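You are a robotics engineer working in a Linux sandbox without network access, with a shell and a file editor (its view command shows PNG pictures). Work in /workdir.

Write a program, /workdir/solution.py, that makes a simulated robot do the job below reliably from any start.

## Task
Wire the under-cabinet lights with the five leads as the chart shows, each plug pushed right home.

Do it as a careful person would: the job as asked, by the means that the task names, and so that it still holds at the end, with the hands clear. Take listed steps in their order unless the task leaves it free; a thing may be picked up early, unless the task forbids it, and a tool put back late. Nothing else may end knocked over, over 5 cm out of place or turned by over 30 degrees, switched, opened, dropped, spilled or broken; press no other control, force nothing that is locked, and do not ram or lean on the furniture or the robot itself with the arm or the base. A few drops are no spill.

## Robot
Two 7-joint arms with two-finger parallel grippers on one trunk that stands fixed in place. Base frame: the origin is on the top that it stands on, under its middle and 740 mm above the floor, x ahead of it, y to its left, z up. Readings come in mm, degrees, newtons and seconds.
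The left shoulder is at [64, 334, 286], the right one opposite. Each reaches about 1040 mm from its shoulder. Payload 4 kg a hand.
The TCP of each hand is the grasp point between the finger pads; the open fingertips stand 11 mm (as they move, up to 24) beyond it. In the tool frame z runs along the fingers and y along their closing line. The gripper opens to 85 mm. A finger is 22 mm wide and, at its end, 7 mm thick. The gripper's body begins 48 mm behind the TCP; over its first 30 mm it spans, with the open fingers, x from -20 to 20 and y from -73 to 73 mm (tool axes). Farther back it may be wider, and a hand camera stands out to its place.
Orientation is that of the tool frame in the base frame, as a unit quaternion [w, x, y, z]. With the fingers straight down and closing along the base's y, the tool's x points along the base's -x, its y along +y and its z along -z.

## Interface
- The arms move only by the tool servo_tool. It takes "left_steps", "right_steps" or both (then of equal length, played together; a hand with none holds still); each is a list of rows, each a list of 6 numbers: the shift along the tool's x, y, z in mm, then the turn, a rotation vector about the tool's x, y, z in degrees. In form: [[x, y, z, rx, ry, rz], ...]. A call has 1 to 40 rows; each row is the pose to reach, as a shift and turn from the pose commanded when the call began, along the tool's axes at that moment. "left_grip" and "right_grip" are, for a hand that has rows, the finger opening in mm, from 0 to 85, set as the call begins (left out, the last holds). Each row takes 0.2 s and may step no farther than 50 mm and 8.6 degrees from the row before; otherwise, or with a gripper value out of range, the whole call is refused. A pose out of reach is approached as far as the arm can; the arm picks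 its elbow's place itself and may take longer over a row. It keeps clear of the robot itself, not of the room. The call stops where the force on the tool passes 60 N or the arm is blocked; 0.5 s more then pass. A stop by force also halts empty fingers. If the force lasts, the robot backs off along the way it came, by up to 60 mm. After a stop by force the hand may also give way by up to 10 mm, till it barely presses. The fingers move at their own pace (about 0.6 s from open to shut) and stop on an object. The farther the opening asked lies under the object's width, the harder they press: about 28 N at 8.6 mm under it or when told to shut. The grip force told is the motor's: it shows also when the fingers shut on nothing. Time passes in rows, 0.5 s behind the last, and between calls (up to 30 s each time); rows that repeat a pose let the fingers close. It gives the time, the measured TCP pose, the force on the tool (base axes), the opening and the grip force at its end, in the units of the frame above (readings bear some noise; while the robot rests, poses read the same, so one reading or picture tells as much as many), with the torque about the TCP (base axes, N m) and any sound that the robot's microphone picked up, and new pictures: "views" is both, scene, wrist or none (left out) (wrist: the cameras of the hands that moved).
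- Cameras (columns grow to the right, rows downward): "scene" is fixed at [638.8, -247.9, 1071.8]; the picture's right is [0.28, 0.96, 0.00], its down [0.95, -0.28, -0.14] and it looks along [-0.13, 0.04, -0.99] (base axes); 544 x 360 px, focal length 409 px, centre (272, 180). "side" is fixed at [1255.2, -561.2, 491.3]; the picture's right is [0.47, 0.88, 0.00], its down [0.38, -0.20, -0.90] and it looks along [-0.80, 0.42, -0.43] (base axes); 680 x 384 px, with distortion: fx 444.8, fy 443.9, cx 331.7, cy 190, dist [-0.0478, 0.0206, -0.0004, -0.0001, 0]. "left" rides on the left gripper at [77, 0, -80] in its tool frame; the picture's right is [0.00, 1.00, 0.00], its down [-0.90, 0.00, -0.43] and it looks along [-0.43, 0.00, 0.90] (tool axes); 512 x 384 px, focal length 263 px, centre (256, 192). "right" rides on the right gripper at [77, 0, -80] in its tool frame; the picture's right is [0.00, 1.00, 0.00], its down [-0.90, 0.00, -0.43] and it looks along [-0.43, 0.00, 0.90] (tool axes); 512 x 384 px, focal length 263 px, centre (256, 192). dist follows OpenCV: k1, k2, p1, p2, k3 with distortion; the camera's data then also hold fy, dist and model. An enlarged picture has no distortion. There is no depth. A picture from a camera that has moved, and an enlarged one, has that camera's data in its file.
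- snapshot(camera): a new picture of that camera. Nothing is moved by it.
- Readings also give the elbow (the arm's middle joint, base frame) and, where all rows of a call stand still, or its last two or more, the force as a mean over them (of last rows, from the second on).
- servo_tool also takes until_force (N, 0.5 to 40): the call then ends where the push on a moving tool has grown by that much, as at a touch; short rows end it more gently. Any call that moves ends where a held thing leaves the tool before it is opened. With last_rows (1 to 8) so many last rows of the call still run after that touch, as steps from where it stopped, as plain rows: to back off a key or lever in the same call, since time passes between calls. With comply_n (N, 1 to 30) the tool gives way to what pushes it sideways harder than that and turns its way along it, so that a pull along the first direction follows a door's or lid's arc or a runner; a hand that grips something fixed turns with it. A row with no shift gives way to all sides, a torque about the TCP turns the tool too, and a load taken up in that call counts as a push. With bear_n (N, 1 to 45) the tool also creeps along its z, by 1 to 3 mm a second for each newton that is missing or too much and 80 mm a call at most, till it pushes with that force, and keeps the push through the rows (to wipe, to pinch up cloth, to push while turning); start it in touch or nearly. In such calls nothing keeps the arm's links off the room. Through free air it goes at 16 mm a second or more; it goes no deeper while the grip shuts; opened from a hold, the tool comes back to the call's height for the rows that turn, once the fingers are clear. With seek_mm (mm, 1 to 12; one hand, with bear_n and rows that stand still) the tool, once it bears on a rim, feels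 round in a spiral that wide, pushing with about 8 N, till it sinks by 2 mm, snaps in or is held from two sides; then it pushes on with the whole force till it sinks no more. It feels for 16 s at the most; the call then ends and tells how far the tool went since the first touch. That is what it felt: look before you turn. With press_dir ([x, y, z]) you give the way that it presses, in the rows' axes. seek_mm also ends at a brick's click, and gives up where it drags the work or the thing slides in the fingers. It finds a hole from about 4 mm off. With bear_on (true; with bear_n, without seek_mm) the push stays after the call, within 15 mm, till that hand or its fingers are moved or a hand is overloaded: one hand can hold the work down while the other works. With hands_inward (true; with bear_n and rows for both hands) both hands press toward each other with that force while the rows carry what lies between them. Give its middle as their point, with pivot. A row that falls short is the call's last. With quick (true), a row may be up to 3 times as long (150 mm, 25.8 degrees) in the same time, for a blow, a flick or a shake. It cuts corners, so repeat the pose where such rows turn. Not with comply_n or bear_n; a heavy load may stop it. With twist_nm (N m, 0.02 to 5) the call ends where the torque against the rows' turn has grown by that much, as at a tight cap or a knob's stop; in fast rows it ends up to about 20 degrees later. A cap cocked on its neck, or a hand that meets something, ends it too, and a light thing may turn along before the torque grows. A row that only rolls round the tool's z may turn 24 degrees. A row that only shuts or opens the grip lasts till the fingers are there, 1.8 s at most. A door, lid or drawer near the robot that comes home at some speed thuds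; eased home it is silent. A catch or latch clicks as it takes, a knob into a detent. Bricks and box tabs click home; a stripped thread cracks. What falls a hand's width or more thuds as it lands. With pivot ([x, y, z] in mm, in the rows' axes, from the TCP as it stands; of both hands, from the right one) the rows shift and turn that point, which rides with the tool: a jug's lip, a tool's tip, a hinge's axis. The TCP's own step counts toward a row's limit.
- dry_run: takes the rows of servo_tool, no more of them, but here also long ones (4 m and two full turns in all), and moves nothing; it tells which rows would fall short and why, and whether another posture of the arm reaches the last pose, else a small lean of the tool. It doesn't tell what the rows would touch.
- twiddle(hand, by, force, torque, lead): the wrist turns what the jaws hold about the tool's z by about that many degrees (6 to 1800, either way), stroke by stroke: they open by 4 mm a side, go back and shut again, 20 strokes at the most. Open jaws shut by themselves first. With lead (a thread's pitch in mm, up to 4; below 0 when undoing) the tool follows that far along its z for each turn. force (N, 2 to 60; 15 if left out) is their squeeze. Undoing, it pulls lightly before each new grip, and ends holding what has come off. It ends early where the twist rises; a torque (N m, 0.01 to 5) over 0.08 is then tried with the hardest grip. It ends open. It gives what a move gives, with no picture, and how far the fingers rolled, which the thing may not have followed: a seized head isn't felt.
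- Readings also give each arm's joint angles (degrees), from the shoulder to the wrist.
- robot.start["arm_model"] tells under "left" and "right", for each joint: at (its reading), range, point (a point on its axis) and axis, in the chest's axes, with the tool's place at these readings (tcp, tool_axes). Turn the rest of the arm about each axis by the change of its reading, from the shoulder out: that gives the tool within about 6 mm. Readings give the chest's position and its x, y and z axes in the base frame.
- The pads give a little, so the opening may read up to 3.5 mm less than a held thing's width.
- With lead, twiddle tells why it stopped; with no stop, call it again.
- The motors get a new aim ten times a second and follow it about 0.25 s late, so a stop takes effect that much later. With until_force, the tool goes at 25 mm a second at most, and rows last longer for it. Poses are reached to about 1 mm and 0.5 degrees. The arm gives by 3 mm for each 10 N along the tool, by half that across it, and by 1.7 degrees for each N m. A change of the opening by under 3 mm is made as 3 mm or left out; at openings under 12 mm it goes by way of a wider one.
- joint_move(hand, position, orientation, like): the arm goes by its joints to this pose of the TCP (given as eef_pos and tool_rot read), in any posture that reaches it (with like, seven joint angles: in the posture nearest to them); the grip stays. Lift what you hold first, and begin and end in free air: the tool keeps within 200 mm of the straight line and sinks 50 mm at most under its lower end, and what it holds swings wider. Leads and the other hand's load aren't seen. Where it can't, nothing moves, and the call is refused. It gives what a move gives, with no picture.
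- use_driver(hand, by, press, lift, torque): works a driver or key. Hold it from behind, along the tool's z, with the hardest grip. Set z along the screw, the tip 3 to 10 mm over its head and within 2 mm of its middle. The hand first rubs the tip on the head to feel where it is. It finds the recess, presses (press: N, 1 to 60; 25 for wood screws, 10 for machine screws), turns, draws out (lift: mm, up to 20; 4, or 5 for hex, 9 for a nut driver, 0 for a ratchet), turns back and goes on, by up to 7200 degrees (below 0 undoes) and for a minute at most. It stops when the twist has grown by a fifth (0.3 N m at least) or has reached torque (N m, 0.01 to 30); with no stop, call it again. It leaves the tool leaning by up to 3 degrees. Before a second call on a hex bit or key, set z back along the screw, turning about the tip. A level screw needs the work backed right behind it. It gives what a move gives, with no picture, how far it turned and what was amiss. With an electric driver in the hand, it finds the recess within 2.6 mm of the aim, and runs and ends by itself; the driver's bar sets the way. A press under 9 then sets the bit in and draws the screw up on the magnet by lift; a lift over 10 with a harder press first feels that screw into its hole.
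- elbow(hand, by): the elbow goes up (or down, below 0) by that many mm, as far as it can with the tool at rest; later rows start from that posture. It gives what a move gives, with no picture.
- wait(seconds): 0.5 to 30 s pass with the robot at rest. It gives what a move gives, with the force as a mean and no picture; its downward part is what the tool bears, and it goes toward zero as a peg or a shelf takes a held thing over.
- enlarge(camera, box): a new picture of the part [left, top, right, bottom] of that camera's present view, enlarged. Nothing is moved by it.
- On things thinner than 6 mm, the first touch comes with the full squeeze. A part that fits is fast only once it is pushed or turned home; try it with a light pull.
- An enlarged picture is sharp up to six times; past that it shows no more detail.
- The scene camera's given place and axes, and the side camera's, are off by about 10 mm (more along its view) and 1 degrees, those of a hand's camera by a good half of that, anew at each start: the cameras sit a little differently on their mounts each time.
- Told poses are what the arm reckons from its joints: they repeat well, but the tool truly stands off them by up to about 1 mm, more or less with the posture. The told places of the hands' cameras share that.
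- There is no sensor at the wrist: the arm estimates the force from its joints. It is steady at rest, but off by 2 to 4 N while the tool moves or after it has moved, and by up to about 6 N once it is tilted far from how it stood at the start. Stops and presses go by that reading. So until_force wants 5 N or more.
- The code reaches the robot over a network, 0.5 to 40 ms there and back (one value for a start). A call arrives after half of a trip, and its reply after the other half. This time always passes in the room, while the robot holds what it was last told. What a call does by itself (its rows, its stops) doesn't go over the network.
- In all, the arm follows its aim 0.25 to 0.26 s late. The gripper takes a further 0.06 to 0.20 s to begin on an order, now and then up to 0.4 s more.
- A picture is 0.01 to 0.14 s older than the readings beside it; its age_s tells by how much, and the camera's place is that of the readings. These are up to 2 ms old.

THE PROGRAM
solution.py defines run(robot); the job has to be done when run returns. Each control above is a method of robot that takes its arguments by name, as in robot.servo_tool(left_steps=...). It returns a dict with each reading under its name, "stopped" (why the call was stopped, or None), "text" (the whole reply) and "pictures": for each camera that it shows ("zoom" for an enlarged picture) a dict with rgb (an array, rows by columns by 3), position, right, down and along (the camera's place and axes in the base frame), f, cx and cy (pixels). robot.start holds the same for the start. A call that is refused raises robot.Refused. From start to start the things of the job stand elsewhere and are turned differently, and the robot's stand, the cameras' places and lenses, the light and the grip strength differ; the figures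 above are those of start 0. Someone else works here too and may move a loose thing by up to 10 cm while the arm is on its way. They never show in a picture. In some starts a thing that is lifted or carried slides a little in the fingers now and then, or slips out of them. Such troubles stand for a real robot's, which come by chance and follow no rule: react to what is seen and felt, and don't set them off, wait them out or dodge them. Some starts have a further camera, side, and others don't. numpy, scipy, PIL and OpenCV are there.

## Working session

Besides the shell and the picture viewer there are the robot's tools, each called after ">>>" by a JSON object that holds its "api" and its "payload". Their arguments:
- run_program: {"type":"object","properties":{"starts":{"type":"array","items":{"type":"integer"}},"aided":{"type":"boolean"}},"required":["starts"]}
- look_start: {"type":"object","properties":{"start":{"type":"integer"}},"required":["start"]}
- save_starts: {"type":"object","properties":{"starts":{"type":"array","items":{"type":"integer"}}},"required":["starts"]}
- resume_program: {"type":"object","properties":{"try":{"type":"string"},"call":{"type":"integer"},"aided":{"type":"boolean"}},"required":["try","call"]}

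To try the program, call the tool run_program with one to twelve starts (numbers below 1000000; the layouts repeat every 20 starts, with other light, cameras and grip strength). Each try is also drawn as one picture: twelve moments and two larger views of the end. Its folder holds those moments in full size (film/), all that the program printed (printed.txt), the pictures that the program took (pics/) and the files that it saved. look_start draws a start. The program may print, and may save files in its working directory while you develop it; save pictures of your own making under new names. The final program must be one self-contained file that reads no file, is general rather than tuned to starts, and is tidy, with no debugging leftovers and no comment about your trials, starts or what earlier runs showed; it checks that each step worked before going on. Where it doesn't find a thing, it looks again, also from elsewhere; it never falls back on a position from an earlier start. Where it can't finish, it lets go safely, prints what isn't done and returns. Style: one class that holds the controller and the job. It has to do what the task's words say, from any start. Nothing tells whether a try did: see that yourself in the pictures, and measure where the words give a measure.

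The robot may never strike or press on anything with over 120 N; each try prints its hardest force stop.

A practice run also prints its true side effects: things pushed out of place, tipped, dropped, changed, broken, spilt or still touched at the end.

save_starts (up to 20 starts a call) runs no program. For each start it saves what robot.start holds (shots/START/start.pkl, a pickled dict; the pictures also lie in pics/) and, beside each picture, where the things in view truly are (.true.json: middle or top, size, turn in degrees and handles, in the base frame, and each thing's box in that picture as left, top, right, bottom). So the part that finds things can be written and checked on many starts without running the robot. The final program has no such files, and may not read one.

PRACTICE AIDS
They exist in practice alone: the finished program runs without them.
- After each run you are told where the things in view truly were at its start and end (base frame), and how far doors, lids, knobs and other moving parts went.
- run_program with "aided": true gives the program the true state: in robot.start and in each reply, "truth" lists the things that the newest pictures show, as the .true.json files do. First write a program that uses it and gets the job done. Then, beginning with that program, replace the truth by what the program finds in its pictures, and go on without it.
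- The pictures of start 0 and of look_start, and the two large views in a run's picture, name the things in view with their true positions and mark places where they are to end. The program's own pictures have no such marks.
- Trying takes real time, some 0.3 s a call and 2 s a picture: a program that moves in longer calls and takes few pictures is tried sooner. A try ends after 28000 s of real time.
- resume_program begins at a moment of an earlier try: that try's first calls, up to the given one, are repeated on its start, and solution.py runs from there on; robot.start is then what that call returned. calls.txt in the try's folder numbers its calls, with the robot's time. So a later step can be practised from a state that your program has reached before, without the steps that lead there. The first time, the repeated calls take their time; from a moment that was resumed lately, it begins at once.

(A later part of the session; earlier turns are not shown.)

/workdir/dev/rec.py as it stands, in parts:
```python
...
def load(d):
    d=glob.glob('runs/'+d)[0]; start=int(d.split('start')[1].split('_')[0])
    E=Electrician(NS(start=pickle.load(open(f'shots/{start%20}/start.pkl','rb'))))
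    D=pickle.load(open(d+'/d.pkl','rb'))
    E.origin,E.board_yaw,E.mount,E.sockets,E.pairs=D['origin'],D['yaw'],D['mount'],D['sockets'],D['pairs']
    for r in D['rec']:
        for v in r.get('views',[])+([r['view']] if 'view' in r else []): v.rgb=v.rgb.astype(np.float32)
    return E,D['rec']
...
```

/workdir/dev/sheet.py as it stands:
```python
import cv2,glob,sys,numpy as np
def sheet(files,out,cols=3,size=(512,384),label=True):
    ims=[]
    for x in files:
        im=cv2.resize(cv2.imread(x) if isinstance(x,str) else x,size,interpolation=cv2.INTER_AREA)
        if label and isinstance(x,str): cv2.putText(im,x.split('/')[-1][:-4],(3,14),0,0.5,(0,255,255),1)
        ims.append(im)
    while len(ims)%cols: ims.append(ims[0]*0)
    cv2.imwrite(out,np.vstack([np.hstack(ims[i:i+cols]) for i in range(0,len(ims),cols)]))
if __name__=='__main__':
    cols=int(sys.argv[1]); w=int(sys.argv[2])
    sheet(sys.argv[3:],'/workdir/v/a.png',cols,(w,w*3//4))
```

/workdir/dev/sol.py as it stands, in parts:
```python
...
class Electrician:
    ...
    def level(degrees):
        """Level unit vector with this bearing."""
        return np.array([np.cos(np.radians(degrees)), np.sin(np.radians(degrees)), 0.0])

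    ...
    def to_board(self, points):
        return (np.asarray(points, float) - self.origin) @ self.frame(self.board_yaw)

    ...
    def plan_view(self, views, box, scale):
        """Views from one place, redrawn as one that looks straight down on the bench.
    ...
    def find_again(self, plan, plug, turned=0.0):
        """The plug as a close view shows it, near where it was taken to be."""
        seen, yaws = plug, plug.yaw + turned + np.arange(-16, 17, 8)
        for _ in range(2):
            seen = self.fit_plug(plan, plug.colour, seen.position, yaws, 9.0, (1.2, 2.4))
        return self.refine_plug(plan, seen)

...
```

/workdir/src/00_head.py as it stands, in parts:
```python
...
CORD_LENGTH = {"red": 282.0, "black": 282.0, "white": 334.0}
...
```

>>> {"api": "run_program", "payload": {"starts": [166111,510199,48,53], "aided": true}}

```text
start 166111: the program ran to its end; ended at 817 s after 602 calls; force stops 0; side effects: none; picture: runs/034_start166111/film.png
truly, at the start (base frame, mm): red lead middle [399.0, -335.0, 4.0]; red plug middle [337.0, -268.0, 7.0], turned 27.0 degrees; red plug middle [383.0, -245.0, 7.0], turned 27.0 degrees; black lead middle [431.0, -355.0, 3.0]; black plug middle [443.0, -264.0, 7.0], turned -23.0 degrees; black plug middle [491.0, -286.0, 7.0], turned -24.0 degrees; white lead middle [499.0, -246.0, 3.0]; white plug middle [434.0, -160.0, 7.0], turned -2.0 degrees; white plug middle [486.0, -162.0, 7.0], turned -2.0 degrees; white lead middle [740.0, -307.0, 3.0]; white plug middle [673.0, -228.0, 7.0], turned 26.0 degrees; white plug middle [720.0, -205.0, 7.0], turned 26.0 degrees; white lead middle [787.0, -376.0, 3.0]; white plug middle [782.0, -272.0, 7.0], turned -12.0 degrees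; white plug middle [833.0, -283.0, 7.0], turned -12.0 degrees
truly, at the end (base frame, mm): red lead middle [337.0, -206.0, 19.0]; red plug middle [300.0, -122.0, 33.0], turned 0.0 degrees; red plug middle [365.0, -122.0, 33.0], turned 0.0 degrees; black lead middle [440.0, -208.0, 18.0]; black plug middle [409.0, -122.0, 33.0], turned 0.0 degrees; black plug middle [466.0, -122.0, 33.0], turned 0.0 degrees; white lead middle [623.0, -202.0, 22.0]; white plug middle [506.0, -122.0, 33.0], turned 0.0 degrees; white plug middle [725.0, -122.0, 33.0], turned 0.0 degrees; white lead middle [631.0, -221.0, 16.0]; white plug middle [596.0, -122.0, 33.0], turned 0.0 degrees; white plug middle [665.0, -122.0, 33.0], turned 0.0 degrees; white lead middle [667.0, -202.0, 23.0]; white plug middle [551.0, -122.0, 33.0], turned 0.0 degrees; white plug middle [785.0, -122.0, 33.0], turned 0.0 degrees; wiring chart middle [465.0, 306.0, 133.0], turned 0.0 degrees
Setback: the fingers don't get down.
Setback: the fingers don't get down.
Setback: something lies too close to the black plug.
Setback: something holds the plug back.
Setback: something lies too close to the black plug.
All five leads are in, and each plug is home.
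TRUE [(0, 1), (2, 3), (4, 8), (6, 7), (5, 9)] seated 10 t 816 cpu 36 {'tug': 2, 'put': 1, 'again': 1}

start 510199: the program ran to its end; ended at 647 s after 466 calls; force stops 0; side effects: none; picture: runs/034_start510199/film.png
truly, at the start (base frame, mm): red lead middle [294.0, -356.0, 3.0]; red plug middle [235.0, -286.0, 7.0], turned 23.0 degrees; red plug middle [283.0, -266.0, 7.0], turned 23.0 degrees; black lead middle [398.0, -282.0, 3.0]; black plug middle [418.0, -192.0, 7.0], turned -29.0 degrees; black plug middle [463.0, -217.0, 7.0], turned -29.0 degrees; white lead middle [627.0, -294.0, 4.0]; white plug middle [547.0, -226.0, 7.0], turned 36.0 degrees; white plug middle [590.0, -196.0, 7.0], turned 35.0 degrees; white lead middle [691.0, -264.0, 4.0]; white plug middle [691.0, -160.0, 7.0], turned -15.0 degrees; white plug middle [742.0, -172.0, 7.0], turned -14.0 degrees; white lead middle [846.0, -362.0, 3.0]; white plug middle [837.0, -259.0, 7.0], turned -10.0 degrees; white plug middle [888.0, -267.0, 7.0], turned -10.0 degrees; wiring chart middle [473.0, 316.0, 133.0], turned 4.0 degrees
truly, at the end (base frame, mm): red lead middle [332.0, -208.0, 18.0]; red plug middle [300.0, -122.0, 33.0], turned 0.0 degrees; red plug middle [365.0, -122.0, 33.0], turned 0.0 degrees; black lead middle [438.0, -208.0, 18.0]; black plug middle [409.0, -122.0, 33.0], turned 0.0 degrees; black plug middle [466.0, -122.0, 33.0], turned 0.0 degrees; white lead middle [628.0, -221.0, 16.0]; white plug middle [596.0, -122.0, 33.0], turned 0.0 degrees; white plug middle [665.0, -122.0, 33.0], turned 0.0 degrees; white lead middle [616.0, -205.0, 20.0]; white plug middle [506.0, -122.0, 33.0], turned 0.0 degrees; white plug middle [725.0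, -122.0, 33.0], turned 0.0 degrees; white lead middle [668.0, -202.0, 22.0]; white plug middle [551.0, -122.0, 33.0], turned 1.0 degrees; white plug middle [785.0, -122.0, 33.0], turned 0.0 degrees; wiring chart middle [473.0, 316.0, 133.0], turned 4.0 degrees
All five leads are in, and each plug is home.
TRUE [(0, 1), (2, 3), (6, 7), (4, 8), (5, 9)] seated 10 t 647 cpu 30 {}

start 48: the program ran to its end; ended at 362 s after 278 calls; force stops 0; side effects: none; picture: runs/034_start48/film.png
truly, at the start (base frame, mm): red lead middle [280.0, -357.0, 3.0]; red plug middle [249.0, -271.0, 7.0], turned 3.0 degrees; red plug middle [301.0, -268.0, 7.0], turned 3.0 degrees; black lead middle [431.0, -287.0, 3.0]; black plug middle [378.0, -212.0, 7.0], turned 19.0 degrees; black plug middle [427.0, -196.0, 7.0], turned 19.0 degrees; white lead middle [579.0, -267.0, 3.0]; white plug middle [579.0, -163.0, 7.0], turned -14.0 degrees; white plug middle [629.0, -176.0, 7.0], turned -14.0 degrees; white lead middle [715.0, -274.0, 3.0]; white plug middle [719.0, -170.0, 7.0], turned -17.0 degrees; white plug middle [769.0, -186.0, 7.0], turned -17.0 degrees; white lead middle [903.0, -241.0, 3.0]; white plug middle [861.0, -146.0, 7.0], turned 10.0 degrees; white plug middle [912.0, -138.0, 7.0], turned 10.0 degrees; wiring chart middle [511.0, 313.0, 133.0], turned 4.0 degrees
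truly, at the end (base frame, mm): red lead middle [332.0, -208.0, 18.0]; red plug middle [300.0, -122.0, 33.0], turned 0.0 degrees; red plug middle [365.0, -122.0, 33.0], turned 0.0 degrees; black lead middle [438.0, -208.0, 18.0]; black plug middle [409.0, -122.0, 33.0], turned 0.0 degrees; black plug middle [466.0, -122.0, 33.0], turned 0.0 degrees; white lead middle [632.0, -221.0, 17.0]; white plug middle [596.0, -122.0, 33.0], turned 0.0 degrees; white plug middle [665.0, -122.0, 33.0], turned 0.0 degrees; white lead middle [715.0, -274.0, 3.0]; white plug middle [719.0, -170.0, 7.0], turned -17.0 degrees; white plug middle [769.0, -186.0, 7.0], turned -17.0 degrees; white lead middle [903.0, -241.0, 3.0]; white plug middle [861.0, -146.0, 7.0], turned 10.0 degrees; white plug middle [912.0, -138.0, 7.0], turned 10.0 degrees; wiring chart middle [511.0, 313.0, 133.0], turned 4.0 degrees
Setback: the left arm stopped in row 12 (left hand): the arm was blocked (forearm on something outside); the commanded pose is now the measured one.
Setback: the left arm stopped in row 3 (left hand): the arm was blocked (forearm on something outside); the commanded pose is now the measured one.
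Setback: the left arm stopped in row 3 (left hand): the arm was blocked (forearm on something outside); the commanded pose is now the measured one.
Setback: the left arm stopped in row 2 (left hand): the arm was blocked (forearm on something outside); the commanded pose is now the measured one.
Setback: the left arm stopped in row 2 (left hand): the arm was blocked (forearm on something outside); the commanded pose is now the measured one.
Setback: the left arm stopped in row 2 (left hand): the arm was blocked (forearm on something outside); the commanded pose is now the measured one.
Setback: the left arm stopped in row 2 (left hand): the arm was blocked (forearm on something outside); the commanded pose is now the measured one.
Setback: the left arm stopped in row 2 (left hand): the arm was blocked (forearm on something outside); the commanded pose is now the measured one.
Setback: the left arm stopped in row 2 (left hand): the arm was blocked (forearm on something outside); the commanded pose is now the measured one.
Setback: the left arm stopped in row 2 (left hand): the arm was blocked (forearm on something outside); the commanded pose is now the measured one.
Not done: no plug is known to be home in the driver's output, the first zone, the second zone, the second light, the third light.
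TRUE [(0, 1), (2, 3), (6, 7), (-1, -1), (-1, -1)] seated 6 t 362 cpu 20 {}

start 53: the program ran to its end; ended at 750 s after 555 calls; force stops 0; side effects: none; picture: runs/034_start53/film.png
truly, at the start (base frame, mm): red lead middle [243.0, -299.0, 3.0]; red plug middle [242.0, -207.0, 7.0], turned -15.0 degrees; red plug middle [292.0, -221.0, 7.0], turned -15.0 degrees; black lead middle [393.0, -339.0, 4.0]; black plug middle [399.0, -248.0, 7.0], turned -21.0 degrees; black plug middle [448.0, -266.0, 7.0], turned -20.0 degrees; white lead middle [405.0, -257.0, 3.0]; white plug middle [431.0, -156.0, 7.0], turned -29.0 degrees; white plug middle [476.0, -182.0, 7.0], turned -29.0 degrees; white lead middle [708.0, -259.0, 3.0]; white plug middle [632.0, -188.0, 7.0], turned 32.0 degrees; white plug middle [676.0, -160.0, 7.0], turned 32.0 degrees; white lead middle [846.0, -301.0, 3.0]; white plug middle [857.0, -198.0, 7.0], turned -21.0 degrees; white plug middle [905.0, -216.0, 7.0], turned -21.0 degrees; wiring chart middle [563.0, 295.0, 133.0], turned 1.0 degrees
truly, at the end (base frame, mm): red lead middle [332.0, -208.0, 18.0]; red plug middle [300.0, -122.0, 33.0], turned 0.0 degrees; red plug middle [365.0, -122.0, 33.0], turned 0.0 degrees; black lead middle [437.0, -208.0, 18.0]; black plug middle [409.0, -122.0, 33.0], turned 0.0 degrees; black plug middle [466.0, -122.0, 33.0], turned 0.0 degrees; white lead middle [609.0, -205.0, 21.0]; white plug middle [506.0, -122.0, 33.0], turned 0.0 degrees; white plug middle [725.0, -122.0, 33.0], turned -1.0 degrees; white lead middle [630.0, -221.0, 16.0]; white plug middle [596.0, -122.0, 33.0], turned 0.0 degrees; white plug middle [665.0, -122.0, 33.0], turned 0.0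 degrees; white lead middle [668.0, -202.0, 23.0]; white plug middle [551.0, -122.0, 33.0], turned 1.0 degrees; white plug middle [785.0, -122.0, 33.0], turned 0.0 degrees; wiring chart middle [563.0, 295.0, 133.0], turned 1.0 degrees
Setback: something lies too close to the black plug.
Setback: something lies too close to the black plug.
Setback: the black plug does not lie as it seemed to.
Setback: the fingers have missed the cord.
All five leads are in, and each plug is home.
TRUE [(0, 1), (2, 3), (4, 8), (6, 7), (5, 9)] seated 10 t 750 cpu 38 {'tug': 2}
```

```bash
cd /workdir && cp dev/final_v30.py solution.py && L=runs/034_start48/log.txt && n=$(grep -n "blocked" $L | head -1 | cut -d: -f1) && sed -n "$((n-16)),$((n+12))p" $L | cut -c1-230; ls runs/034_start48/film
```

```text
   # 252 servo left 2 {} [300.3, -150.1, 55.3] [0.7, 1.8, 1.7] 13.2 [] J [29, 77, -83, 84, 76, 85, -23]
   # 253 servo left 4 {'until_force': 7} [301.2, -139.5, 55.1] [0.6, -0.3, 0.9] 13.2 [] J [28, 77, -83, 87, 76, 84, -23]
HAND 254 pre true-model [ 1.   0.1 -0.1] dyaw 0 tilt 90 w 13.2
   # 255 servo left 2 {} [300.7, -137.3, 55.0] [0.5, -0.4, 0.9] 13.2 [] J [28, 77, -83, 87, 76, 84, -23]
   # 256 servo left 2 {} [300.8, -134.3, 54.9] [0.0, -3.2, 0.9] 12.8 [] J [27, 77, -84, 88, 77, 85, -24]
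   # 257 servo left 2 {} [300.1, -132.3, 55.1] [-0.1, -6.1, -0.2] 12.8 [] J [27, 77, -84, 89, 77, 84, -24]
   # 258 servo left 2 {} [299.8, -130.8, 55.0] [-1.0, -9.9, -1.1] 12.8 [] J [26, 77, -84, 89, 77, 84, -24]
   # 259 servo left 2 {} [299.6, -128.7, 54.6] [-1.1, -10.4, -0.3] 12.8 [] J [26, 77, -84, 89, 77, 84, -24]
   # 260 servo left 2 {} [299.7, -126.2, 54.9] [-0.1, -12.3, -1.8] 12.8 ['heard: snap'] J [26, 77, -84, 90, 77, 84, -25]
   # 261 servo left 2 {} [299.6, -126.1, 55.0] [1.6, -17.9, -1.4] 12.8 [] J [26, 77, -84, 90, 77, 84, -25]
   # 262 servo left 2 {} [299.5, -126.0, 55.2] [2.5, -24.0, -3.5] 12.8 [] J [26, 76, -84, 90, 77, 83, -25]
   # 263 servo left 2 {} [299.6, -126.3, 54.8] [0.6, -2.6, -0.1] 12.8 [] J [26, 76, -84, 89, 76, 84, -24]
PUSH True calls 9 depth/side/up [ 9.4  0.9 -0.2] ang 0.1
   # 264 servo left 4 {'left_grip': 21.0} [299.6, -126.3, 54.8] [1.0, -1.4, 0.3] 20.8 [] J [26, 76, -84, 89, 76, 84, -24]
   # 265 servo left 4 {'until_force': 7} [299.8, -126.3, 90.0] [1.3, -0.1, -1.6] 20.8 [] J [26, 74, -86, 88, 74, 87, -23]
   # 266 servo left 8 {'until_force': 7} [299.8, -126.0, 165.0] [0.4, 1.5, -1.2] 20.8 [] J [26, 68, -90, 83, 68, 93, -20]
   # 267 servo left 12 {} [434.2, 108.1, 299.3] [0.8, 1.5, -0.6] 20.8 ['the left forearm leant on something, up to 31 N', 'stops so far: 1', 'stopped in row 12 (left hand): the arm was blocked (forearm on something outside); the c
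   # 268 servo left 3 {} [434.9, 108.7, 303.7] [1.4, 1.1, 0.4] 20.8 ['the left forearm leant on something, up to 27 N', 'stops so far: 2', 'stopped in row 3 (left hand): the arm was blocked (forearm on something outside); the comm
   # 269 servo left 3 {} [436.4, 121.0, 306.2] [1.0, -0.2, 0.3] 20.8 ['the left forearm leant on something, up to 79 N', 'hardest press of base, trunk or arm so far: 74 N', 'stops so far: 3', 'stopped in row 3 (left hand): the arm
   # 270 servo left 2 {} [434.6, 121.0, 305.9] [2.0, 0.7, 0.8] 20.8 ['the left forearm leant on something, up to 59 N', 'hardest press of base, trunk or arm so far: 74 N', 'stops so far: 4', 'stopped in row 2 (left hand): the arm 
   # 271 servo left 2 {} [433.8, 120.9, 306.5] [1.7, 1.1, 0.5] 20.8 ['the left forearm leant on something, up to 47 N', 'hardest press of base, trunk or arm so far: 74 N', 'stops so far: 5', 'stopped in row 2 (left hand): the arm 
   # 272 servo left 2 {} [432.9, 121.2, 306.6] [1.6, 0.8, 0.7] 20.8 ['the left forearm leant on something, up to 48 N', 'hardest press of base, trunk or arm so far: 74 N', 'stops so far: 6', 'stopped in row 2 (left hand): the arm 
   # 273 servo left 2 {} [431.5, 120.3, 306.6] [2.0, 0.7, 0.3] 20.8 ['the left forearm leant on something, up to 54 N', 'hardest press of base, trunk or arm so far: 74 N', 'stops so far: 7', 'stopped in row 2 (left hand): the arm 
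   # 274 servo left 2 {} [431.1, 120.5, 306.7] [2.2, 0.9, 0.6] 20.8 ['the left forearm leant on something, up to 51 N', 'hardest press of base, trunk or arm so far: 74 N', 'stops so far: 8', 'stopped in row 2 (left hand): the arm 
   # 275 servo left 2 {} [430.1, 120.9, 306.5] [2.3, 0.6, 0.9] 20.8 ['the left forearm leant on something, up to 54 N', 'hardest press of base, trunk or arm so far: 74 N', 'stops so far: 9', 'stopped in row 2 (left hand): the arm 
   # 276 servo left 2 {} [429.4, 122.0, 306.1] [1.7, 0.1, 1.0] 20.8 ['the left forearm leant on something, up to 76 N', 'hardest press of base, trunk or arm so far: 74 N', 'stops so far: 10', 'stopped in row 2 (left hand): the arm
   # 277 servo left 2 {} [429.7, 122.0, 306.4] [1.1, 0.3, 0.3] 20.8 ['the left forearm leant on something, up to 55 N', 'hardest press of base, trunk or arm so far: 74 N', 'stops so far: 11', 'stopped in row 2 (left hand): the arm
00_0s.png
01_28s.png
02_46s.png
03_71s.png
04_93s.png
05_117s.png
06_141s.png
07_175s.png
08_219s.png
09_258s.png
10_312s.png
11_362s.png
```

```bash
cd /workdir && for r in runs/034_*; do echo $r; grep '^PITCH\|^AGAIN' $r/log.txt | awk '/^PITCH/{printf "%s/%s%s ",$3,$5,($7=="True"?"":"(no look)")} /^AGAIN/{printf "[again %s %s] ",$3,$4}'; echo; grep '^GAP' $r/log.txt | awk '{printf "%s:%s ",$2,$3}'; echo; done
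```

```text
runs/034_start166111
0.0/0 0.0/0 0.0/0 0.0/0 0.0/0 0.0/0 0.0/0 0.0/0 0.0/0 -16.5/-13 -13.7/-12 0.0/-6 0.0/0 [again 1 1.0] 
0:-0.0 1:0.2 6:0.1 7:-0.0 8:0.2 4:0.0 5:-0.1 9:0.1 3:-0.0 0:-0.0 1:1.0 1:0.3 2:-0.1 3:-0.2 4:-0.1 5:0.1 6:-0.1 7:0.0 8:0.2 9:0.4 
runs/034_start48
0.0/0 0.0/0 0.0/0 0.0/0 0.0/0 0.0/0 
7:0.0 6:0.0 3:0.1 2:0.2 1:0.2 
runs/034_start510199
0.0/0 0.0/0 0.0/0 0.0/0 0.0/0 0.0/0 0.0/0 0.0/-8 0.0/0 0.0/0 
1:-0.0 0:-0.2 2:0.1 3:-0.0 7:0.2 6:0.1 8:0.2 4:-0.2 5:0.0 0:-0.2 1:0.0 2:0.0 3:-0.1 4:-0.1 5:0.1 6:0.3 7:0.2 8:0.2 9:0.1 
runs/034_start53
0.0/0 0.0/0 0.0/0 0.0/0 0.0/0 0.0/0 0.0/0 0.0/0 0.0/0 0.0/0 
6:0.1 7:0.0 8:0.2 4:-0.0 1:0.1 0:-0.2 5:0.1 9:0.1 2:-0.0 0:-0.2 1:-0.0 2:-0.0 3:-0.0 4:-0.1 5:-0.1 6:0.0 7:0.0 8:-0.0 9:0.0 
```

View /workdir/runs/034_start48/film.png

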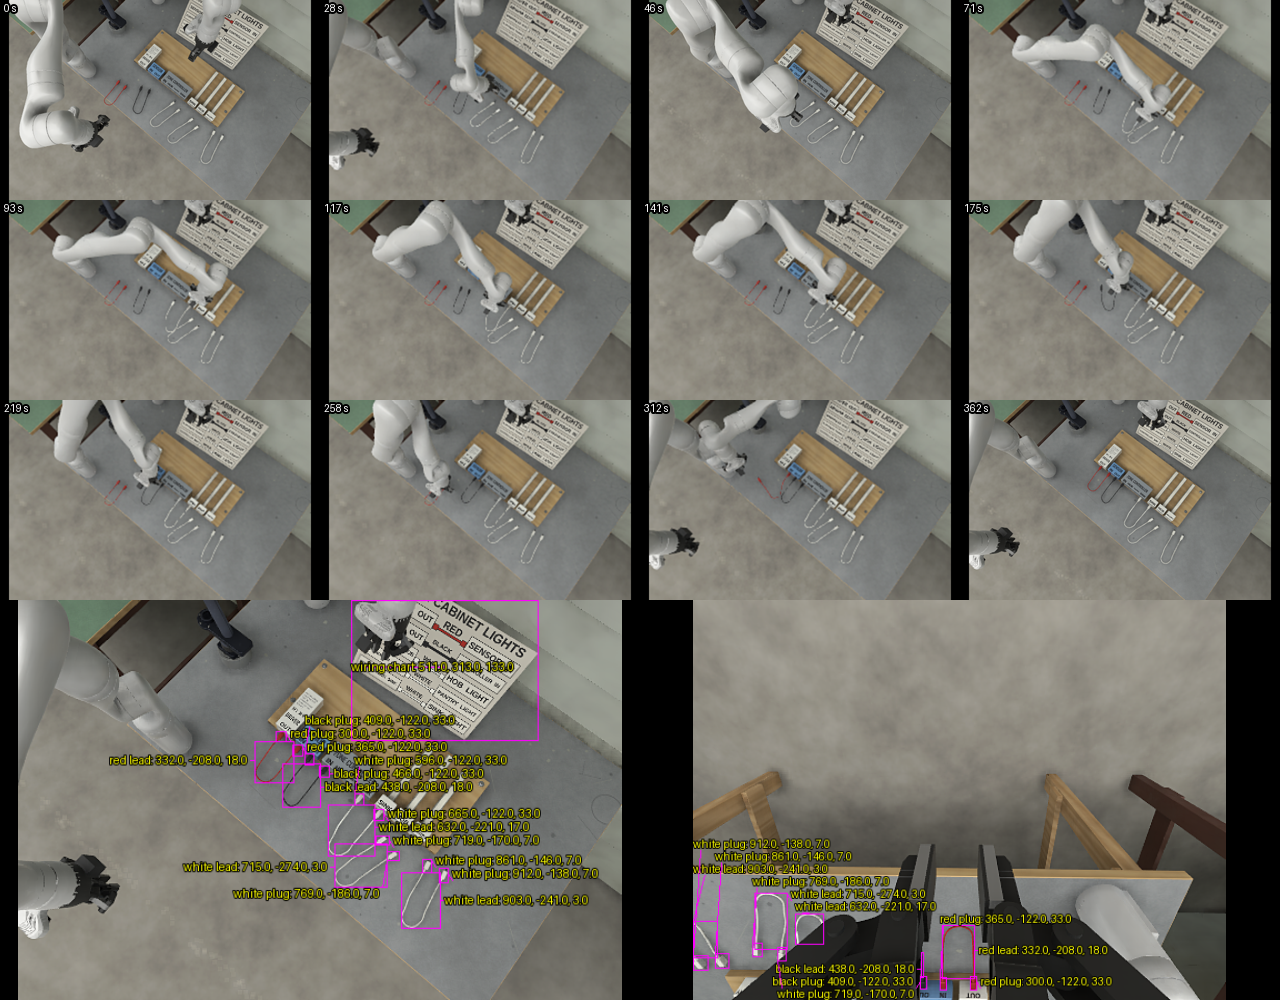

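```bash
cd /workdir && L=runs/034_start48/log.txt; grep -E 'servo left|^PICK|^PITCH|^HOVER|^SIDE|NOTE' $L | sed -n '1,32p' | sed -E "s/\[-?[0-9.]+, -?[0-9.]+, -?[0-9.]+\] [0-9.]+ \[/[/" | cut -c1-140; grep 'servo left' $L | sed -n '/# 267 /,/# 269 /p' | grep -o 'J \[.*'; python3 - <<'E'
import pickle,numpy as np
S=pickle.load(open('runs/034_start48/d.pkl','rb'))['start']
print(S['left_elbow'],S['left_joint angles'],S['right_elbow'],S['right_joint angles'],S['chest position']); m=S['arm_model']['left']; print({k:np.round(v,1).tolist() for k,v in m.items() if k in('at','range','point')})
E
```

```text
   # 1 servo left 13 {} [440.5, 153.0, 309.7] [] J [22, 16, -3, 88, 1, 77, 65]
   # 15 servo left 10 {'left_grip': 21.0} [530.1, -107.6, 113.8] [] J [56, 69, 7, 30, 19, 95, 32]
   # 17 servo left 8 {'left_grip': 21.0} [622.4, -107.3, 147.6] [] J [48, 64, 1, 32, 22, 82, 67]
   # 19 servo left 13 {'left_grip': 21.0} [452.9, -113.7, 141.3] [] J [51, 65, 1, 30, 5, 104, 12]
   # 21 servo left 11 {'left_grip': 21.0} [356.7, -124.5, 115.8] [] J [68, 68, 1, 38, 20, 106, 34]
   # 23 servo left 8 {'left_grip': 21.0} [397.5, -105.3, 109.6] [] J [56, 68, 1, 35, 7, 106, 14]
   # 25 servo left 13 {} [441.1, 152.9, 310.2] [] J [22, 16, -4, 87, 1, 77, 64]
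PICK right white [330, -64] flip False
HOVER 36 right white [329, -66] -14 score 0.96 err [ 0.4  0.3 -0.5] 0 tilt 90 clutter 0 0
SIDE 38 right white [329, -66] -14 score 0.57 err [ 0.4  0.2 -0.5] 0 tilt 90 clutter 0 0
PITCH 38 0.0 true 0 looked True
PICK right white [281, -48] flip False
HOVER 77 right white [280, -51] 8 score 0.95 err [ 0.4 -0.3 -0.5] 0 tilt 90 clutter 0 0
SIDE 79 right white [280, -50] 9 score 0.62 err [ 0.9  0.1 -0.5] 1 tilt 90 clutter 0 0
PITCH 79 0.0 true 0 looked True
PICK right black [127, -83] flip False
HOVER 118 right black [127, -85] 19 score 0.90 err [ 0.7 -0.5 -0.5] 0 tilt 90 clutter 0 0
SIDE 120 right black [126, -86] 20 score 0.70 err [ 0.7  0.7 -0.5] 2 tilt 90 clutter 0 0
PITCH 120 0.0 true 0 looked True
PICK right black [78, -95] flip False
HOVER 158 right black [78, -97] 44 score 0.90 err [ 0.6 -0.2 -0.5] 1 tilt 90 clutter 0 0
SIDE 160 right black [78, -97] 43 score 0.80 err [ 0.9 -0.8 -0.5] 0 tilt 90 clutter 0 0
PITCH 160 0.0 true 0 looked True
PICK right red [1, -156] flip False
HOVER 197 right red [1, -157] 3 score 0.98 err [ 0.9 -0.6 -0.5] 0 tilt 90 clutter 0 0
SIDE 199 right red [1, -157] 3 score 0.91 err [ 0.6 -0.4 -0.5] 0 tilt 90 clutter 0 0
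PITCH 199 0.0 true 0 looked True
PICK left red [-56, -142] flip False
   # 236 servo left 18 {'left_grip': 21.0} [185.1, -236.7, 104.9] [] J [81, 47, 7, 73, -6, 61, -59]
HOVER 237 left red [-55, -144] 75 score 0.97 err [-1.  -1.1 -0.5] 0 tilt 90 clutter 0 0
   # 238 servo left 8 {'left_grip': 21.0} [176.6, -273.7, 165.5] ['left hand out of reach, approached as far as the arm can: row 4 (row 4: t
   # 239 servo left 4 {'left_grip': 21.0} [172.8, -287.7, 152.2] ['left hand out of reach, approached as far as the arm can: row 1 (row 1: t
J [-12, 52, -99, 85, 53, 100, 12]
J [-12, 52, -99, 84, 52, 100, 13]
J [-15, 52, -100, 85, 52, 100, 14]
[300.2, 234.8, 618.0] [22.8, 38.1, -19.1, 54.3, 11.6, 89.2, 141.4] [210.0, -309.0, 679.1] [10.8, 20.3, 51.5, 77.8, -15.8, 89.2, -140.8] [0.0, 0.0, 285.7]
{'at': [22.8, 38.1, -19.1, 54.3, 11.6, 89.2, 141.4], 'range': [[-175.0, 175.0], [-126.0, 126.0], [-175.0, 175.0], [2.0, 145.0], [-175.0, 175.0], [-117.0, 117.0], [-175.0, 175.0]], 'point': [[60.0, 330.0, -128.3], [62.1, 335.0, 0.0], [184.2, 290.4, 165.6], [299.9, 235.1, 332.5], [459.7, 101.1, 330.7], [542.7, 35.3, 329.2], [542.5, 35.1, 161.7]]}
```

```bash
cd /workdir && cat > dev/t_elbow.py <<'E'
import glob,re,pickle,sys,numpy as np
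from scipy.spatial.transform import Rotation as Rot
def elbow(S,h,J):
    m=S['arm_model'][h]; P=np.array(m['point'],float); A=np.array(m['axis'],float); p=P[3].copy()
    for k in (2,1,0): p=P[k]+Rot.from_rotvec(np.radians(J[k]-m['at'][k])*A[k]).apply(p-P[k])
    return p+S['chest position']
for f in sorted(glob.glob(sys.argv[1]+'/log.txt')):
    try: D=pickle.load(open(f[:-7]+'d.pkl','rb')); S=D['start']
    except Exception: continue
    side=1 if abs(D['yaw'])<90 else -1; far='left' if side>0 else 'right'; out={}
    for l in open(f):
        m=re.match(r'   # (\d+) servo (\w+) .*J \[(.*)\]',l)
        if m: J=list(map(float,m[3].split(','))); e=elbow(S,m[2],J); out.setdefault(m[2],[]).append((side*e[1],e[2],int(m[1]),J[2]))
    print(f[5:-8],*[f"{'far' if h==far else 'near'}: out {max(v)[0]:.0f} z {max(v)[1]:.0f} n{max(v)[2]} minz {min(x[1] for x in v):.0f} |j3| {max(abs(x[3]) for x in v):.0f};" for h,v in sorted(out.items(),key=lambda kv:kv[0]!=far)])
E
python3 dev/t_elbow.py 'runs/0[23]*'; grep -l "leant\|blocked" runs/*/log.txt runs/*/printed.txt; grep -n "def bench_hands" -A14 src/40_board.py
```

```text
020_start52 far: out 304 z 691 n99 minz 414 |j3| 14; near: out -80 z 590 n411 minz 386 |j3| 70;
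020_start53 far: out 294 z 690 n429 minz 428 |j3| 13; near: out -87 z 596 n679 minz 376 |j3| 97;
020_start54 far: out 262 z 690 n330 minz 413 |j3| 34; near: out -96 z 564 n467 minz 393 |j3| 69;
020_start55 far: out 300 z 691 n409 minz 436 |j3| 11; near: out -131 z 576 n295 minz 401 |j3| 132;
020_start56 far: out 295 z 691 n1 minz 403 |j3| 13; near: out -80 z 590 n420 minz 392 |j3| 89;
020_start58 far: out 276 z 690 n402 minz 427 |j3| 23; near: out -95 z 536 n407 minz 409 |j3| 62;
020_start60 far: out 280 z 691 n173 minz 417 |j3| 19; near: out -99 z 586 n413 minz 394 |j3| 65;
020_start63 far: out 260 z 690 n428 minz 406 |j3| 33; near: out -72 z 575 n437 minz 420 |j3| 65;
020_start67 far: out 278 z 692 n397 minz 420 |j3| 32; near: out -107 z 542 n402 minz 447 |j3| 61;
021_start1003 far: out 275 z 692 n449 minz 427 |j3| 28; near: out -86 z 564 n456 minz 428 |j3| 62;
021_start109 far: out 273 z 692 n178 minz 413 |j3| 25; near: out -38 z 564 n420 minz 376 |j3| 71;
021_start126 far: out 466 z 524 n334 minz 473 |j3| 41; near: out 27 z 426 n322 minz 392 |j3| 55;
021_start53 far: out 296 z 690 n532 minz 404 |j3| 18; near: out -139 z 576 n334 minz 392 |j3| 56;
021_start54 far: out 266 z 692 n289 minz 388 |j3| 31; near: out -144 z 555 n461 minz 395 |j3| 41;
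021_start56 far: out 295 z 691 n1 minz 403 |j3| 11; near: out -16 z 522 n427 minz 368 |j3| 102;
022_start200 far: out 296 z 690 n539 minz 403 |j3| 17; near: out -130 z 597 n548 minz 392 |j3| 60;
022_start201 far: out 269 z 690 n15 minz 442 |j3| 19; near: out -100 z 565 n487 minz 393 |j3| 62;
022_start207 far: out 296 z 690 n534 minz 420 |j3| 26; near: out -128 z 548 n539 minz 438 |j3| 54;
022_start212 far: out 280 z 690 n494 minz 421 |j3| 22; near: out -81 z 575 n401 minz 370 |j3| 54;
023_start212 near: out -181 z 426 n411 minz 356 |j3| 49;
024_start212 far: out 280 z 690 n581 minz 507 |j3| 21; near: out -71 z 547 n465 minz 377 |j3| 71;
025_start212 near: out -81 z 575 n843 minz 348 |j3| 79;
026_start101 far: out 287 z 692 n25 minz 435 |j3| 13; near: out -63 z 580 n418 minz 393 |j3| 88;
026_start103 far: out 273 z 690 n349 minz 420 |j3| 25; near: out -135 z 554 n448 minz 429 |j3| 51;
026_start106 far: out 470 z 678 n1 minz 489 |j3| 126; near: out 22 z 434 n366 minz 407 |j3| 49;
026_start107 far: out 289 z 692 n409 minz 420 |j3| 27; near: out -156 z 560 n414 minz 427 |j3| 48;
026_start108 far: out 308 z 689 n252 minz 428 |j3| 17; near: out -138 z 602 n291 minz 349 |j3| 46;
026_start112 far: out 284 z 690 n180 minz 428 |j3| 19; near: out -77 z 591 n441 minz 378 |j3| 133;
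026_start113 far: out 280 z 690 n100 minz 428 |j3| 15; near: out -127 z 576 n322 minz 384 |j3| 55;
026_start118 far: out 285 z 692 n412 minz 421 |j3| 23; near: out -157 z 561 n417 minz 398 |j3| 43;
026_start129 far: out 294 z 690 n176 minz 414 |j3| 13; near: out -64 z 569 n422 minz 384 |j3| 59;
032_start166111 far: out 287 z 692 n923 minz 410 |j3| 18; near: out -127 z 576 n296 minz 406 |j3| 72;
032_start510199 far: out 285 z 692 n106 minz 428 |j3| 20; near: out -123 z 548 n418 minz 380 |j3| 133;
034_start166111 far: out 292 z 690 n26 minz 428 |j3| 11; near: out 23 z 381 n304 minz 331 |j3| 93;
034_start48 far: out 427 z 550 n269 minz 386 |j3| 100; near: out -144 z 554 n106 minz 482 |j3| 42;
034_start510199 far: out 288 z 690 n112 minz 428 |j3| 18; near: out -123 z 576 n452 minz 393 |j3| 134;
034_start53 far: out 300 z 691 n300 minz 411 |j3| 21; near: out -128 z 548 n66 minz 385 |j3| 38;
runs/012_start41/log.txt
runs/012_start42/log.txt
runs/014_start41/log.txt
runs/014_start42/log.txt
runs/014_start59/log.txt
runs/017_start48/log.txt
runs/020_start54/log.txt
runs/020_start56/log.txt
runs/022_start201/log.txt
runs/032_start166111/log.txt
runs/034_start48/log.txt
runs/012_start42/printed.txt
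runs/014_start41/printed.txt
runs/014_start42/printed.txt
runs/020_start56/printed.txt
runs/034_start48/printed.txt
79:    def bench_hands(self):
80-        """The hands, the one on the leads' side of the board first."""
81-        return sorted(HANDS, key=lambda hand: self.to_board(self.arm[hand].shoulder)[1])
82-
83-    def ready_hands(self):
84-        return [hand for hand in self.bench_hands() if hand in self.sockets]
85-
86-    def dark_spots(self, view):
87-        """Pixels and strengths of the round dark spots on the boxes' front."""
88-        us, zs = np.arange(-45, 530, 0.5), np.arange(-14, 76, 0.5)
89-        points = self.from_board(self.grid(us, 0, zs))
90-        rgb, seen = self.rectify(view, points)
91-        light = np.log(rgb.mean(axis=2) + 8)
92-        soft = cv2.GaussianBlur(light, (0, 0), 1.8)
93-        ring = [np.roll(soft, np.round(12 * self.level(a)[:2]).astype(int), (0, 1))
```

```bash
cd /workdir && grep -E '^   # (23[6-9]|24[0-3]) ' runs/034_start48/log.txt | cut -c1-900; echo; grep -h "leant\|blocked" runs/0{17,20,22,32}*/log.txt | cut -c1-330 | head -14; echo; grep -c "out of reach" runs/0[23]*/log.txt | grep -v ':0' | tr '\n' ' '
```

```text
   # 236 servo left 18 {'left_grip': 21.0} [185.1, -236.7, 104.9] [0.8, 0.7, -0.3] 21.2 [] J [81, 47, 7, 73, -6, 61, -59]
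   # 238 servo left 8 {'left_grip': 21.0} [176.6, -273.7, 165.5] [0.0, 1.5, 1.3] 21.2 ['left hand out of reach, approached as far as the arm can: row 4 (row 4: the arm would meet the other arm; short by 28.0 mm and 0.0 degrees)'] J [82, 48, 7, 58, -5, 74, -62]
   # 239 servo left 4 {'left_grip': 21.0} [172.8, -287.7, 152.2] [0.2, 1.4, 0.0] 21.2 ['left hand out of reach, approached as far as the arm can: row 1 (row 1: the arm would meet the other arm; short by 10.0 mm and 0.0 degrees)'] J [58, 69, -77, 54, 66, 93, -95]
   # 240 servo left 3 {'left_grip': 21.0} [173.0, -287.7, 152.3] [0.6, 1.6, 0.5] 21.2 ['left hand out of reach, approached as far as the arm can: row 1 (row 1: the arm would meet the other arm; short by 33.0 mm and 0.0 degrees)'] J [58, 69, -77, 54, 66, 93, -95]
   # 241 servo left 3 {'left_grip': 21.0} [173.0, -287.7, 152.4] [0.2, 1.7, 0.3] 21.2 ['left hand out of reach, approached as far as the arm can: row 1 (row 1: the arm would meet the other arm; short by 34.0 mm and 0.0 degrees)'] J [58, 69, -77, 54, 66, 93, -95]
   # 243 servo left 7 {'left_grip': 21.0} [172.9, -287.7, 152.3] [0.3, 1.5, 0.4] 21.2 ['left hand out of reach, approached as far as the arm can: row 1 (row 1: the arm would meet the other arm; short by 13.0 mm and 0.0 degrees)'] J [58, 69, -77, 54, 66, 93, -95]

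   # 732 servo right 2 {} [781.7, -124.9, 54.7] [1.7, -2.6, -4.1] 12.8 ['stops so far: 1', 'stopped in row 2 (right hand): the arm was blocked; the commanded pose is now the measured one'] J [23, 73, 27, 28, -24, 74, -101]
   # 491 servo right 2 {} [781.9, -126.2, 54.6] [0.6, -0.3, 1.0] 12.7 ['stops so far: 1', 'stopped in row 2 (right hand): the arm was blocked; the commanded pose is now the measured one'] J [24, 74, 37, 28, -33, 76, -99]
   # 514 servo right 2 {} [781.8, -126.4, 55.1] [1.2, -0.2, -0.2] 12.7 ['stops so far: 2', 'stopped in row 2 (right hand): the arm was blocked; the commanded pose is now the measured one'] J [24, 73, 35, 28, -31, 76, -99]
   # 374 servo right 13 {'right_grip': 21.0} [522.0, -181.3, 76.3] [-0.5, -4.8, -8.8] 20.7 ['stops so far: 1', 'stopped in row 8 (right hand): the arm was blocked; the commanded pose is now the measured one'] J [35, 55, 32, 73, -21, 78, -92]
SETBACK 374 the right arm stopped in row 8 (right hand): the arm was blocked; the commanded pose is now the measured one
   # 375 servo right 4 {'right_grip': 21.0} [527.9, -172.6, 96.5] [0.2, -3.1, -10.5] 20.7 ['stops so far: 2', 'stopped in row 1 (right hand): the arm was blocked; the commanded pose is now the measured one'] J [35, 52, 31, 73, -20, 79, -92]
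   # 442 servo right 2 {} [506.2, -121.0, 55.4] [-0.8, -1.1, 1.3] 12.9 ['stops so far: 3', 'stopped in row 2 (right hand): the arm was blocked (hand on something outside); the commanded pose is now the measured one'] J [51, 48, 42, 96, -38, 52, -83]
   # 470 servo right 2 {} [725.1, -126.1, 55.3] [-0.4, -1.2, 1.7] 13.3 ['stops so far: 4', 'stopped in row 2 (right hand): the arm was blocked; the commanded pose is now the measured one'] J [28, 71, 41, 36, -37, 81, -95]
   # 145 servo right 2 {} [724.7, -130.9, 52.1] [1.3, -0.7, 1.0] 13.0 ['stops so far: 1', 'stopped in row 2 (right hand): the arm was blocked; the commanded pose is now the measured one'] J [18, 66, 14, 42, -19, 72, -97]
   # 349 servo right 2 {} [664.8, -126.3, 52.6] [1.2, 0.3, 1.7] 13.3 ['stops so far: 2', 'stopped in row 2 (right hand): the arm was blocked; the commanded pose is now the measured one'] J [25, 58, 21, 62, -26, 63, -92]
   # 545 servo left 2 {} [408.5, -127.9, 56.5] [-0.4, -1.0, -0.3] 12.7 ['stops so far: 1', 'stopped in row 2 (left hand): the arm was blocked; the commanded pose is now the measured one'] J [55, 49, 5, 80, -7, 49, 43]
   # 772 servo left 2 {} [408.5, -128.9, 58.4] [-1.1, -0.4, -0.4] 12.7 ['stops so far: 2', 'stopped in row 2 (left hand): the arm was blocked; the commanded pose is now the measured one'] J [54, 49, 3, 79, -4, 50, 41]

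runs/021_start54/log.txt:1 runs/022_start200/log.txt:1 runs/022_start207/log.txt:2 runs/022_start212/log.txt:4 runs/032_start166111/log.txt:1 runs/034_start48/log.txt:5 runs/034_start510199/log.txt:4 runs/034_start53/log.txt:1 
```

```bash
cd /workdir && cat > dev/t_pitch.py <<'E'
from rec import *
def planof(E,r):
    u,v,_=E.to_board(r['guess'][0]); return E.plan_view([r['view']],(u-70,u+70,v-70,v+70),.33)
rows=[]
for d in sorted(glob.glob(sys.argv[1])):
    E,R=load(d[5:])
    for r in R:
        if r['kind']!='side': continue
        top=r['top']; c,P,y=top['plug']; _,Q,y2=r['plug']
        seen=E.find_again(planof(E,r),NS(colour=c,position=P,yaw=y))
        n1=np.cross(top['view'].position-P,E.level(y)); n2=np.cross(r['view'].position-seen.position,E.level(seen.yaw)); a=np.cross(n1,n2)
        ang=np.degrees(np.arcsin(np.linalg.norm(a)/np.linalg.norm(n1)/np.linalg.norm(n2)))
        rows.append((d[5:],r['n'],c,round(np.degrees(np.arctan(a[2]/(a@E.level(y)))),1),r['truth']['tilt']-90,round(seen.score,2),round(ang),round(float(np.linalg.norm(seen.position-P)),1)))
for c in CORD_LENGTH:
    S=[r for r in rows if r[2]==c and r[4]==0]; print(c,len(S),'pitch',np.percentile([r[3] for r in S],[0,10,50,90,100]).round(1),'score',np.percentile([r[5] for r in S],[0,10,50]).round(2))
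for r in rows:
    if r[4] or abs(r[3])>3 or r[5]<.45 or r[6]<20: print(*r)
E
python3 dev/t_pitch.py 'runs/034_*'; grep -v '^   #\|^SEAT\|^GAP\|^SIDE' runs/034_start166111/log.txt | awk '/PICK .* black/{s=1} s' | cut -c1-130 | tail -42
cat > solution.py <<'E'
def run(robot):
    s=robot.start; print(s['left_elbow'],s['left_joint angles'],s['left_eef_pos'])
    for by in (150,300):
        r=robot.elbow(hand='left',by=by); print(r['time'],r['left_elbow'],r['left_joint angles'],r['left_eef_pos'],r['stopped'],[l for l in r['text'].split('\n') if not l.startswith(('left_','right_','chest'))])
E
```

```text
red 8 pitch [0.  0.  0.  0.4 1.3] score [0.87 0.88 0.9 ]
black 8 pitch [-3.3 -2.8 -1.5 -1.3 -1.3] score [0.42 0.6  0.72]
white 19 pitch [-3.  -3.  -1.3  0.   1.3] score [0.52 0.53 0.63]
034_start166111 410 black -16.5 -13 0.63 31 0.5
034_start166111 429 black -13.7 -12 0.65 31 0.5
034_start166111 478 black -12.7 -6 0.43 30 1.3
034_start48 120 black -3.3 0 0.7 28 1.2
034_start48 242 red 0.0 0 0.9 13 0.7
034_start510199 87 red 0.0 0 0.92 5 0.5
034_start510199 332 white 10.2 -8 0.2 32 5.6
034_start53 433 black -1.3 0 0.42 29 3.6
INSERT 3
HAND 379 pre true-model [-0.3  0.7  0.4] dyaw 0 tilt 90 w 13.2
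PUSH True calls 12 depth/side/up [10.5  0.2  0.1] ang 0.3
SURVEY 405 looks 1 pairs ok True margin 9999 min score 0.74 err 4
PICK right black [88, -51] flip False
HOVER 408 right black [89, -52] -14 score 0.90 err [ 1.4 -0.9 -2.5] 1 tilt 77 clutter 0 0
PITCH 410 -16.5 true -13 looked True
SETBACK 413 the fingers don't get down
SURVEY 424 looks 1 pairs ok True margin 9999 min score 0.71 err 3
PICK right black [81, -50] flip False
HOVER 427 right black [82, -52] -8 score 0.92 err [ 0.9 -0.8 -2.5] 0 tilt 78 clutter 1 60
PITCH 429 -13.7 true -12 looked True
SETBACK 432 the fingers don't get down
SURVEY 443 looks 1 pairs ok True margin 9999 min score 0.81 err 2
PICK right black [72, -45] flip False
HOVER 446 right black [73, -46] -2 score 0.93 err [ 0.5 -0.5 -0.5] 0 tilt 86 clutter 96 96
SETBACK 446 something lies too close to the black plug
SURVEY 457 looks 1 pairs ok True margin 9999 min score 0.78 err 2
TUG 465 black [72, -45] True [69, -72]
SURVEY 473 looks 1 pairs ok True margin 9999 min score 0.73 err 2
PICK right black [74, -42] flip False
HOVER 476 right black [75, -43] 4 score 0.51 err [ 0.2 -0.9 -1.5] -1 tilt 84 clutter 30 30
PITCH 478 0.0 true -6 looked True
HAND 483 grip true-model [-1.3  0.6  1.5] dyaw 0 tilt 85 w 12.7
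SETBACK 485 something holds the plug back
PUT [60, -72]
SURVEY 499 looks 1 pairs ok True margin 9999 min score 0.76 err 2
PICK right black [70, -70] flip False
HOVER 502 right black [71, -71] -4 score 0.92 err [ 0.7 -0.5 -1.5] 0 tilt 80 clutter 116 118
SETBACK 502 something lies too close to the black plug
SURVEY 513 looks 1 pairs ok True margin 9999 min score 0.77 err 2
TUG 521 black [70, -70] True [84, -155]
SURVEY 529 looks 1 pairs ok True margin 9999 min score 0.66 err 1
PICK right black [98, -127] flip False
HOVER 532 right black [99, -128] 53 score 0.90 err [-0.4 -0.5 -0.5] 0 tilt 90 clutter 0 0
PITCH 534 0.0 true 0 looked True
HAND 539 grip true-model [ 0.8 -0.2  0.5] dyaw 0 tilt 90 w 12.7
INSERT 2
HAND 545 pre true-model [0.2 0.9 0.3] dyaw 0 tilt 90 w 12.7
PUSH True calls 10 depth/side/up [10.2  0.1 -0.1] ang 0.1
AGAIN 562 1 1.0
PUSH False calls 11 depth/side/up [10.9  0.2 -1.7] ang 0.4
```

>>> {"api": "resume_program", "payload": {"try": "034_start48", "call": 266}}

```text
start 48: the program ran to its end; ended at 353 s after 2 calls; force stops 0; side effects: none; picture: runs/035_start48/film.png
truly, at the start (base frame, mm): red lead middle [280.0, -357.0, 3.0]; red plug middle [249.0, -271.0, 7.0], turned 3.0 degrees; red plug middle [301.0, -268.0, 7.0], turned 3.0 degrees; black lead middle [431.0, -287.0, 3.0]; black plug middle [378.0, -212.0, 7.0], turned 19.0 degrees; black plug middle [427.0, -196.0, 7.0], turned 19.0 degrees; white lead middle [579.0, -267.0, 3.0]; white plug middle [579.0, -163.0, 7.0], turned -14.0 degrees; white plug middle [629.0, -176.0, 7.0], turned -14.0 degrees; white lead middle [715.0, -274.0, 3.0]; white plug middle [719.0, -170.0, 7.0], turned -17.0 degrees; white plug middle [769.0, -186.0, 7.0], turned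 -17.0 degrees; white lead middle [903.0, -241.0, 3.0]; white plug middle [861.0, -146.0, 7.0], turned 10.0 degrees; white plug middle [912.0, -138.0, 7.0], turned 10.0 degrees; wiring chart middle [511.0, 313.0, 133.0], turned 4.0 degrees
truly, at the end (base frame, mm): red lead middle [332.0, -208.0, 18.0]; red plug middle [300.0, -122.0, 33.0], turned 0.0 degrees; red plug middle [365.0, -122.0, 33.0], turned 0.0 degrees; black lead middle [438.0, -208.0, 18.0]; black plug middle [409.0, -122.0, 33.0], turned 0.0 degrees; black plug middle [466.0, -122.0, 33.0], turned 0.0 degrees; white lead middle [632.0, -221.0, 17.0]; white plug middle [596.0, -122.0, 33.0], turned 0.0 degrees; white plug middle [665.0, -122.0, 33.0], turned 0.0 degrees; white lead middle [715.0, -274.0, 3.0]; white plug middle [719.0, -170.0, 7.0], turned -17.0 degrees; white plug middle [769.0, -186.0, 7.0], turned -17.0 degrees; white lead middle [903.0, -241.0, 3.0]; white plug middle [861.0, -146.0, 7.0], turned 10.0 degrees; white plug middle [912.0, -138.0, 7.0], turned 10.0 degrees
[411.1, 168.0, 453.0] [26.5, 67.5, -90.3, 83.1, 67.8, 92.8, -20.4] [299.9, -126.1, 164.9]
350.9 [286.0, 163.0, 598.9] [38.0, 42.5, -43.2, 83.5, 30.4, 66.0, 3.7] [299.7, -126.6, 165.2] None ['time: 350.9']
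352.6 [213.1, 135.9, 626.1] [53.0, 36.2, -15.2, 84.2, 10.2, 60.8, 19.4] [299.8, -126.5, 164.9] None ['time: 352.6', 'left hand out of reach, approached as far as the arm can: row 1']
```

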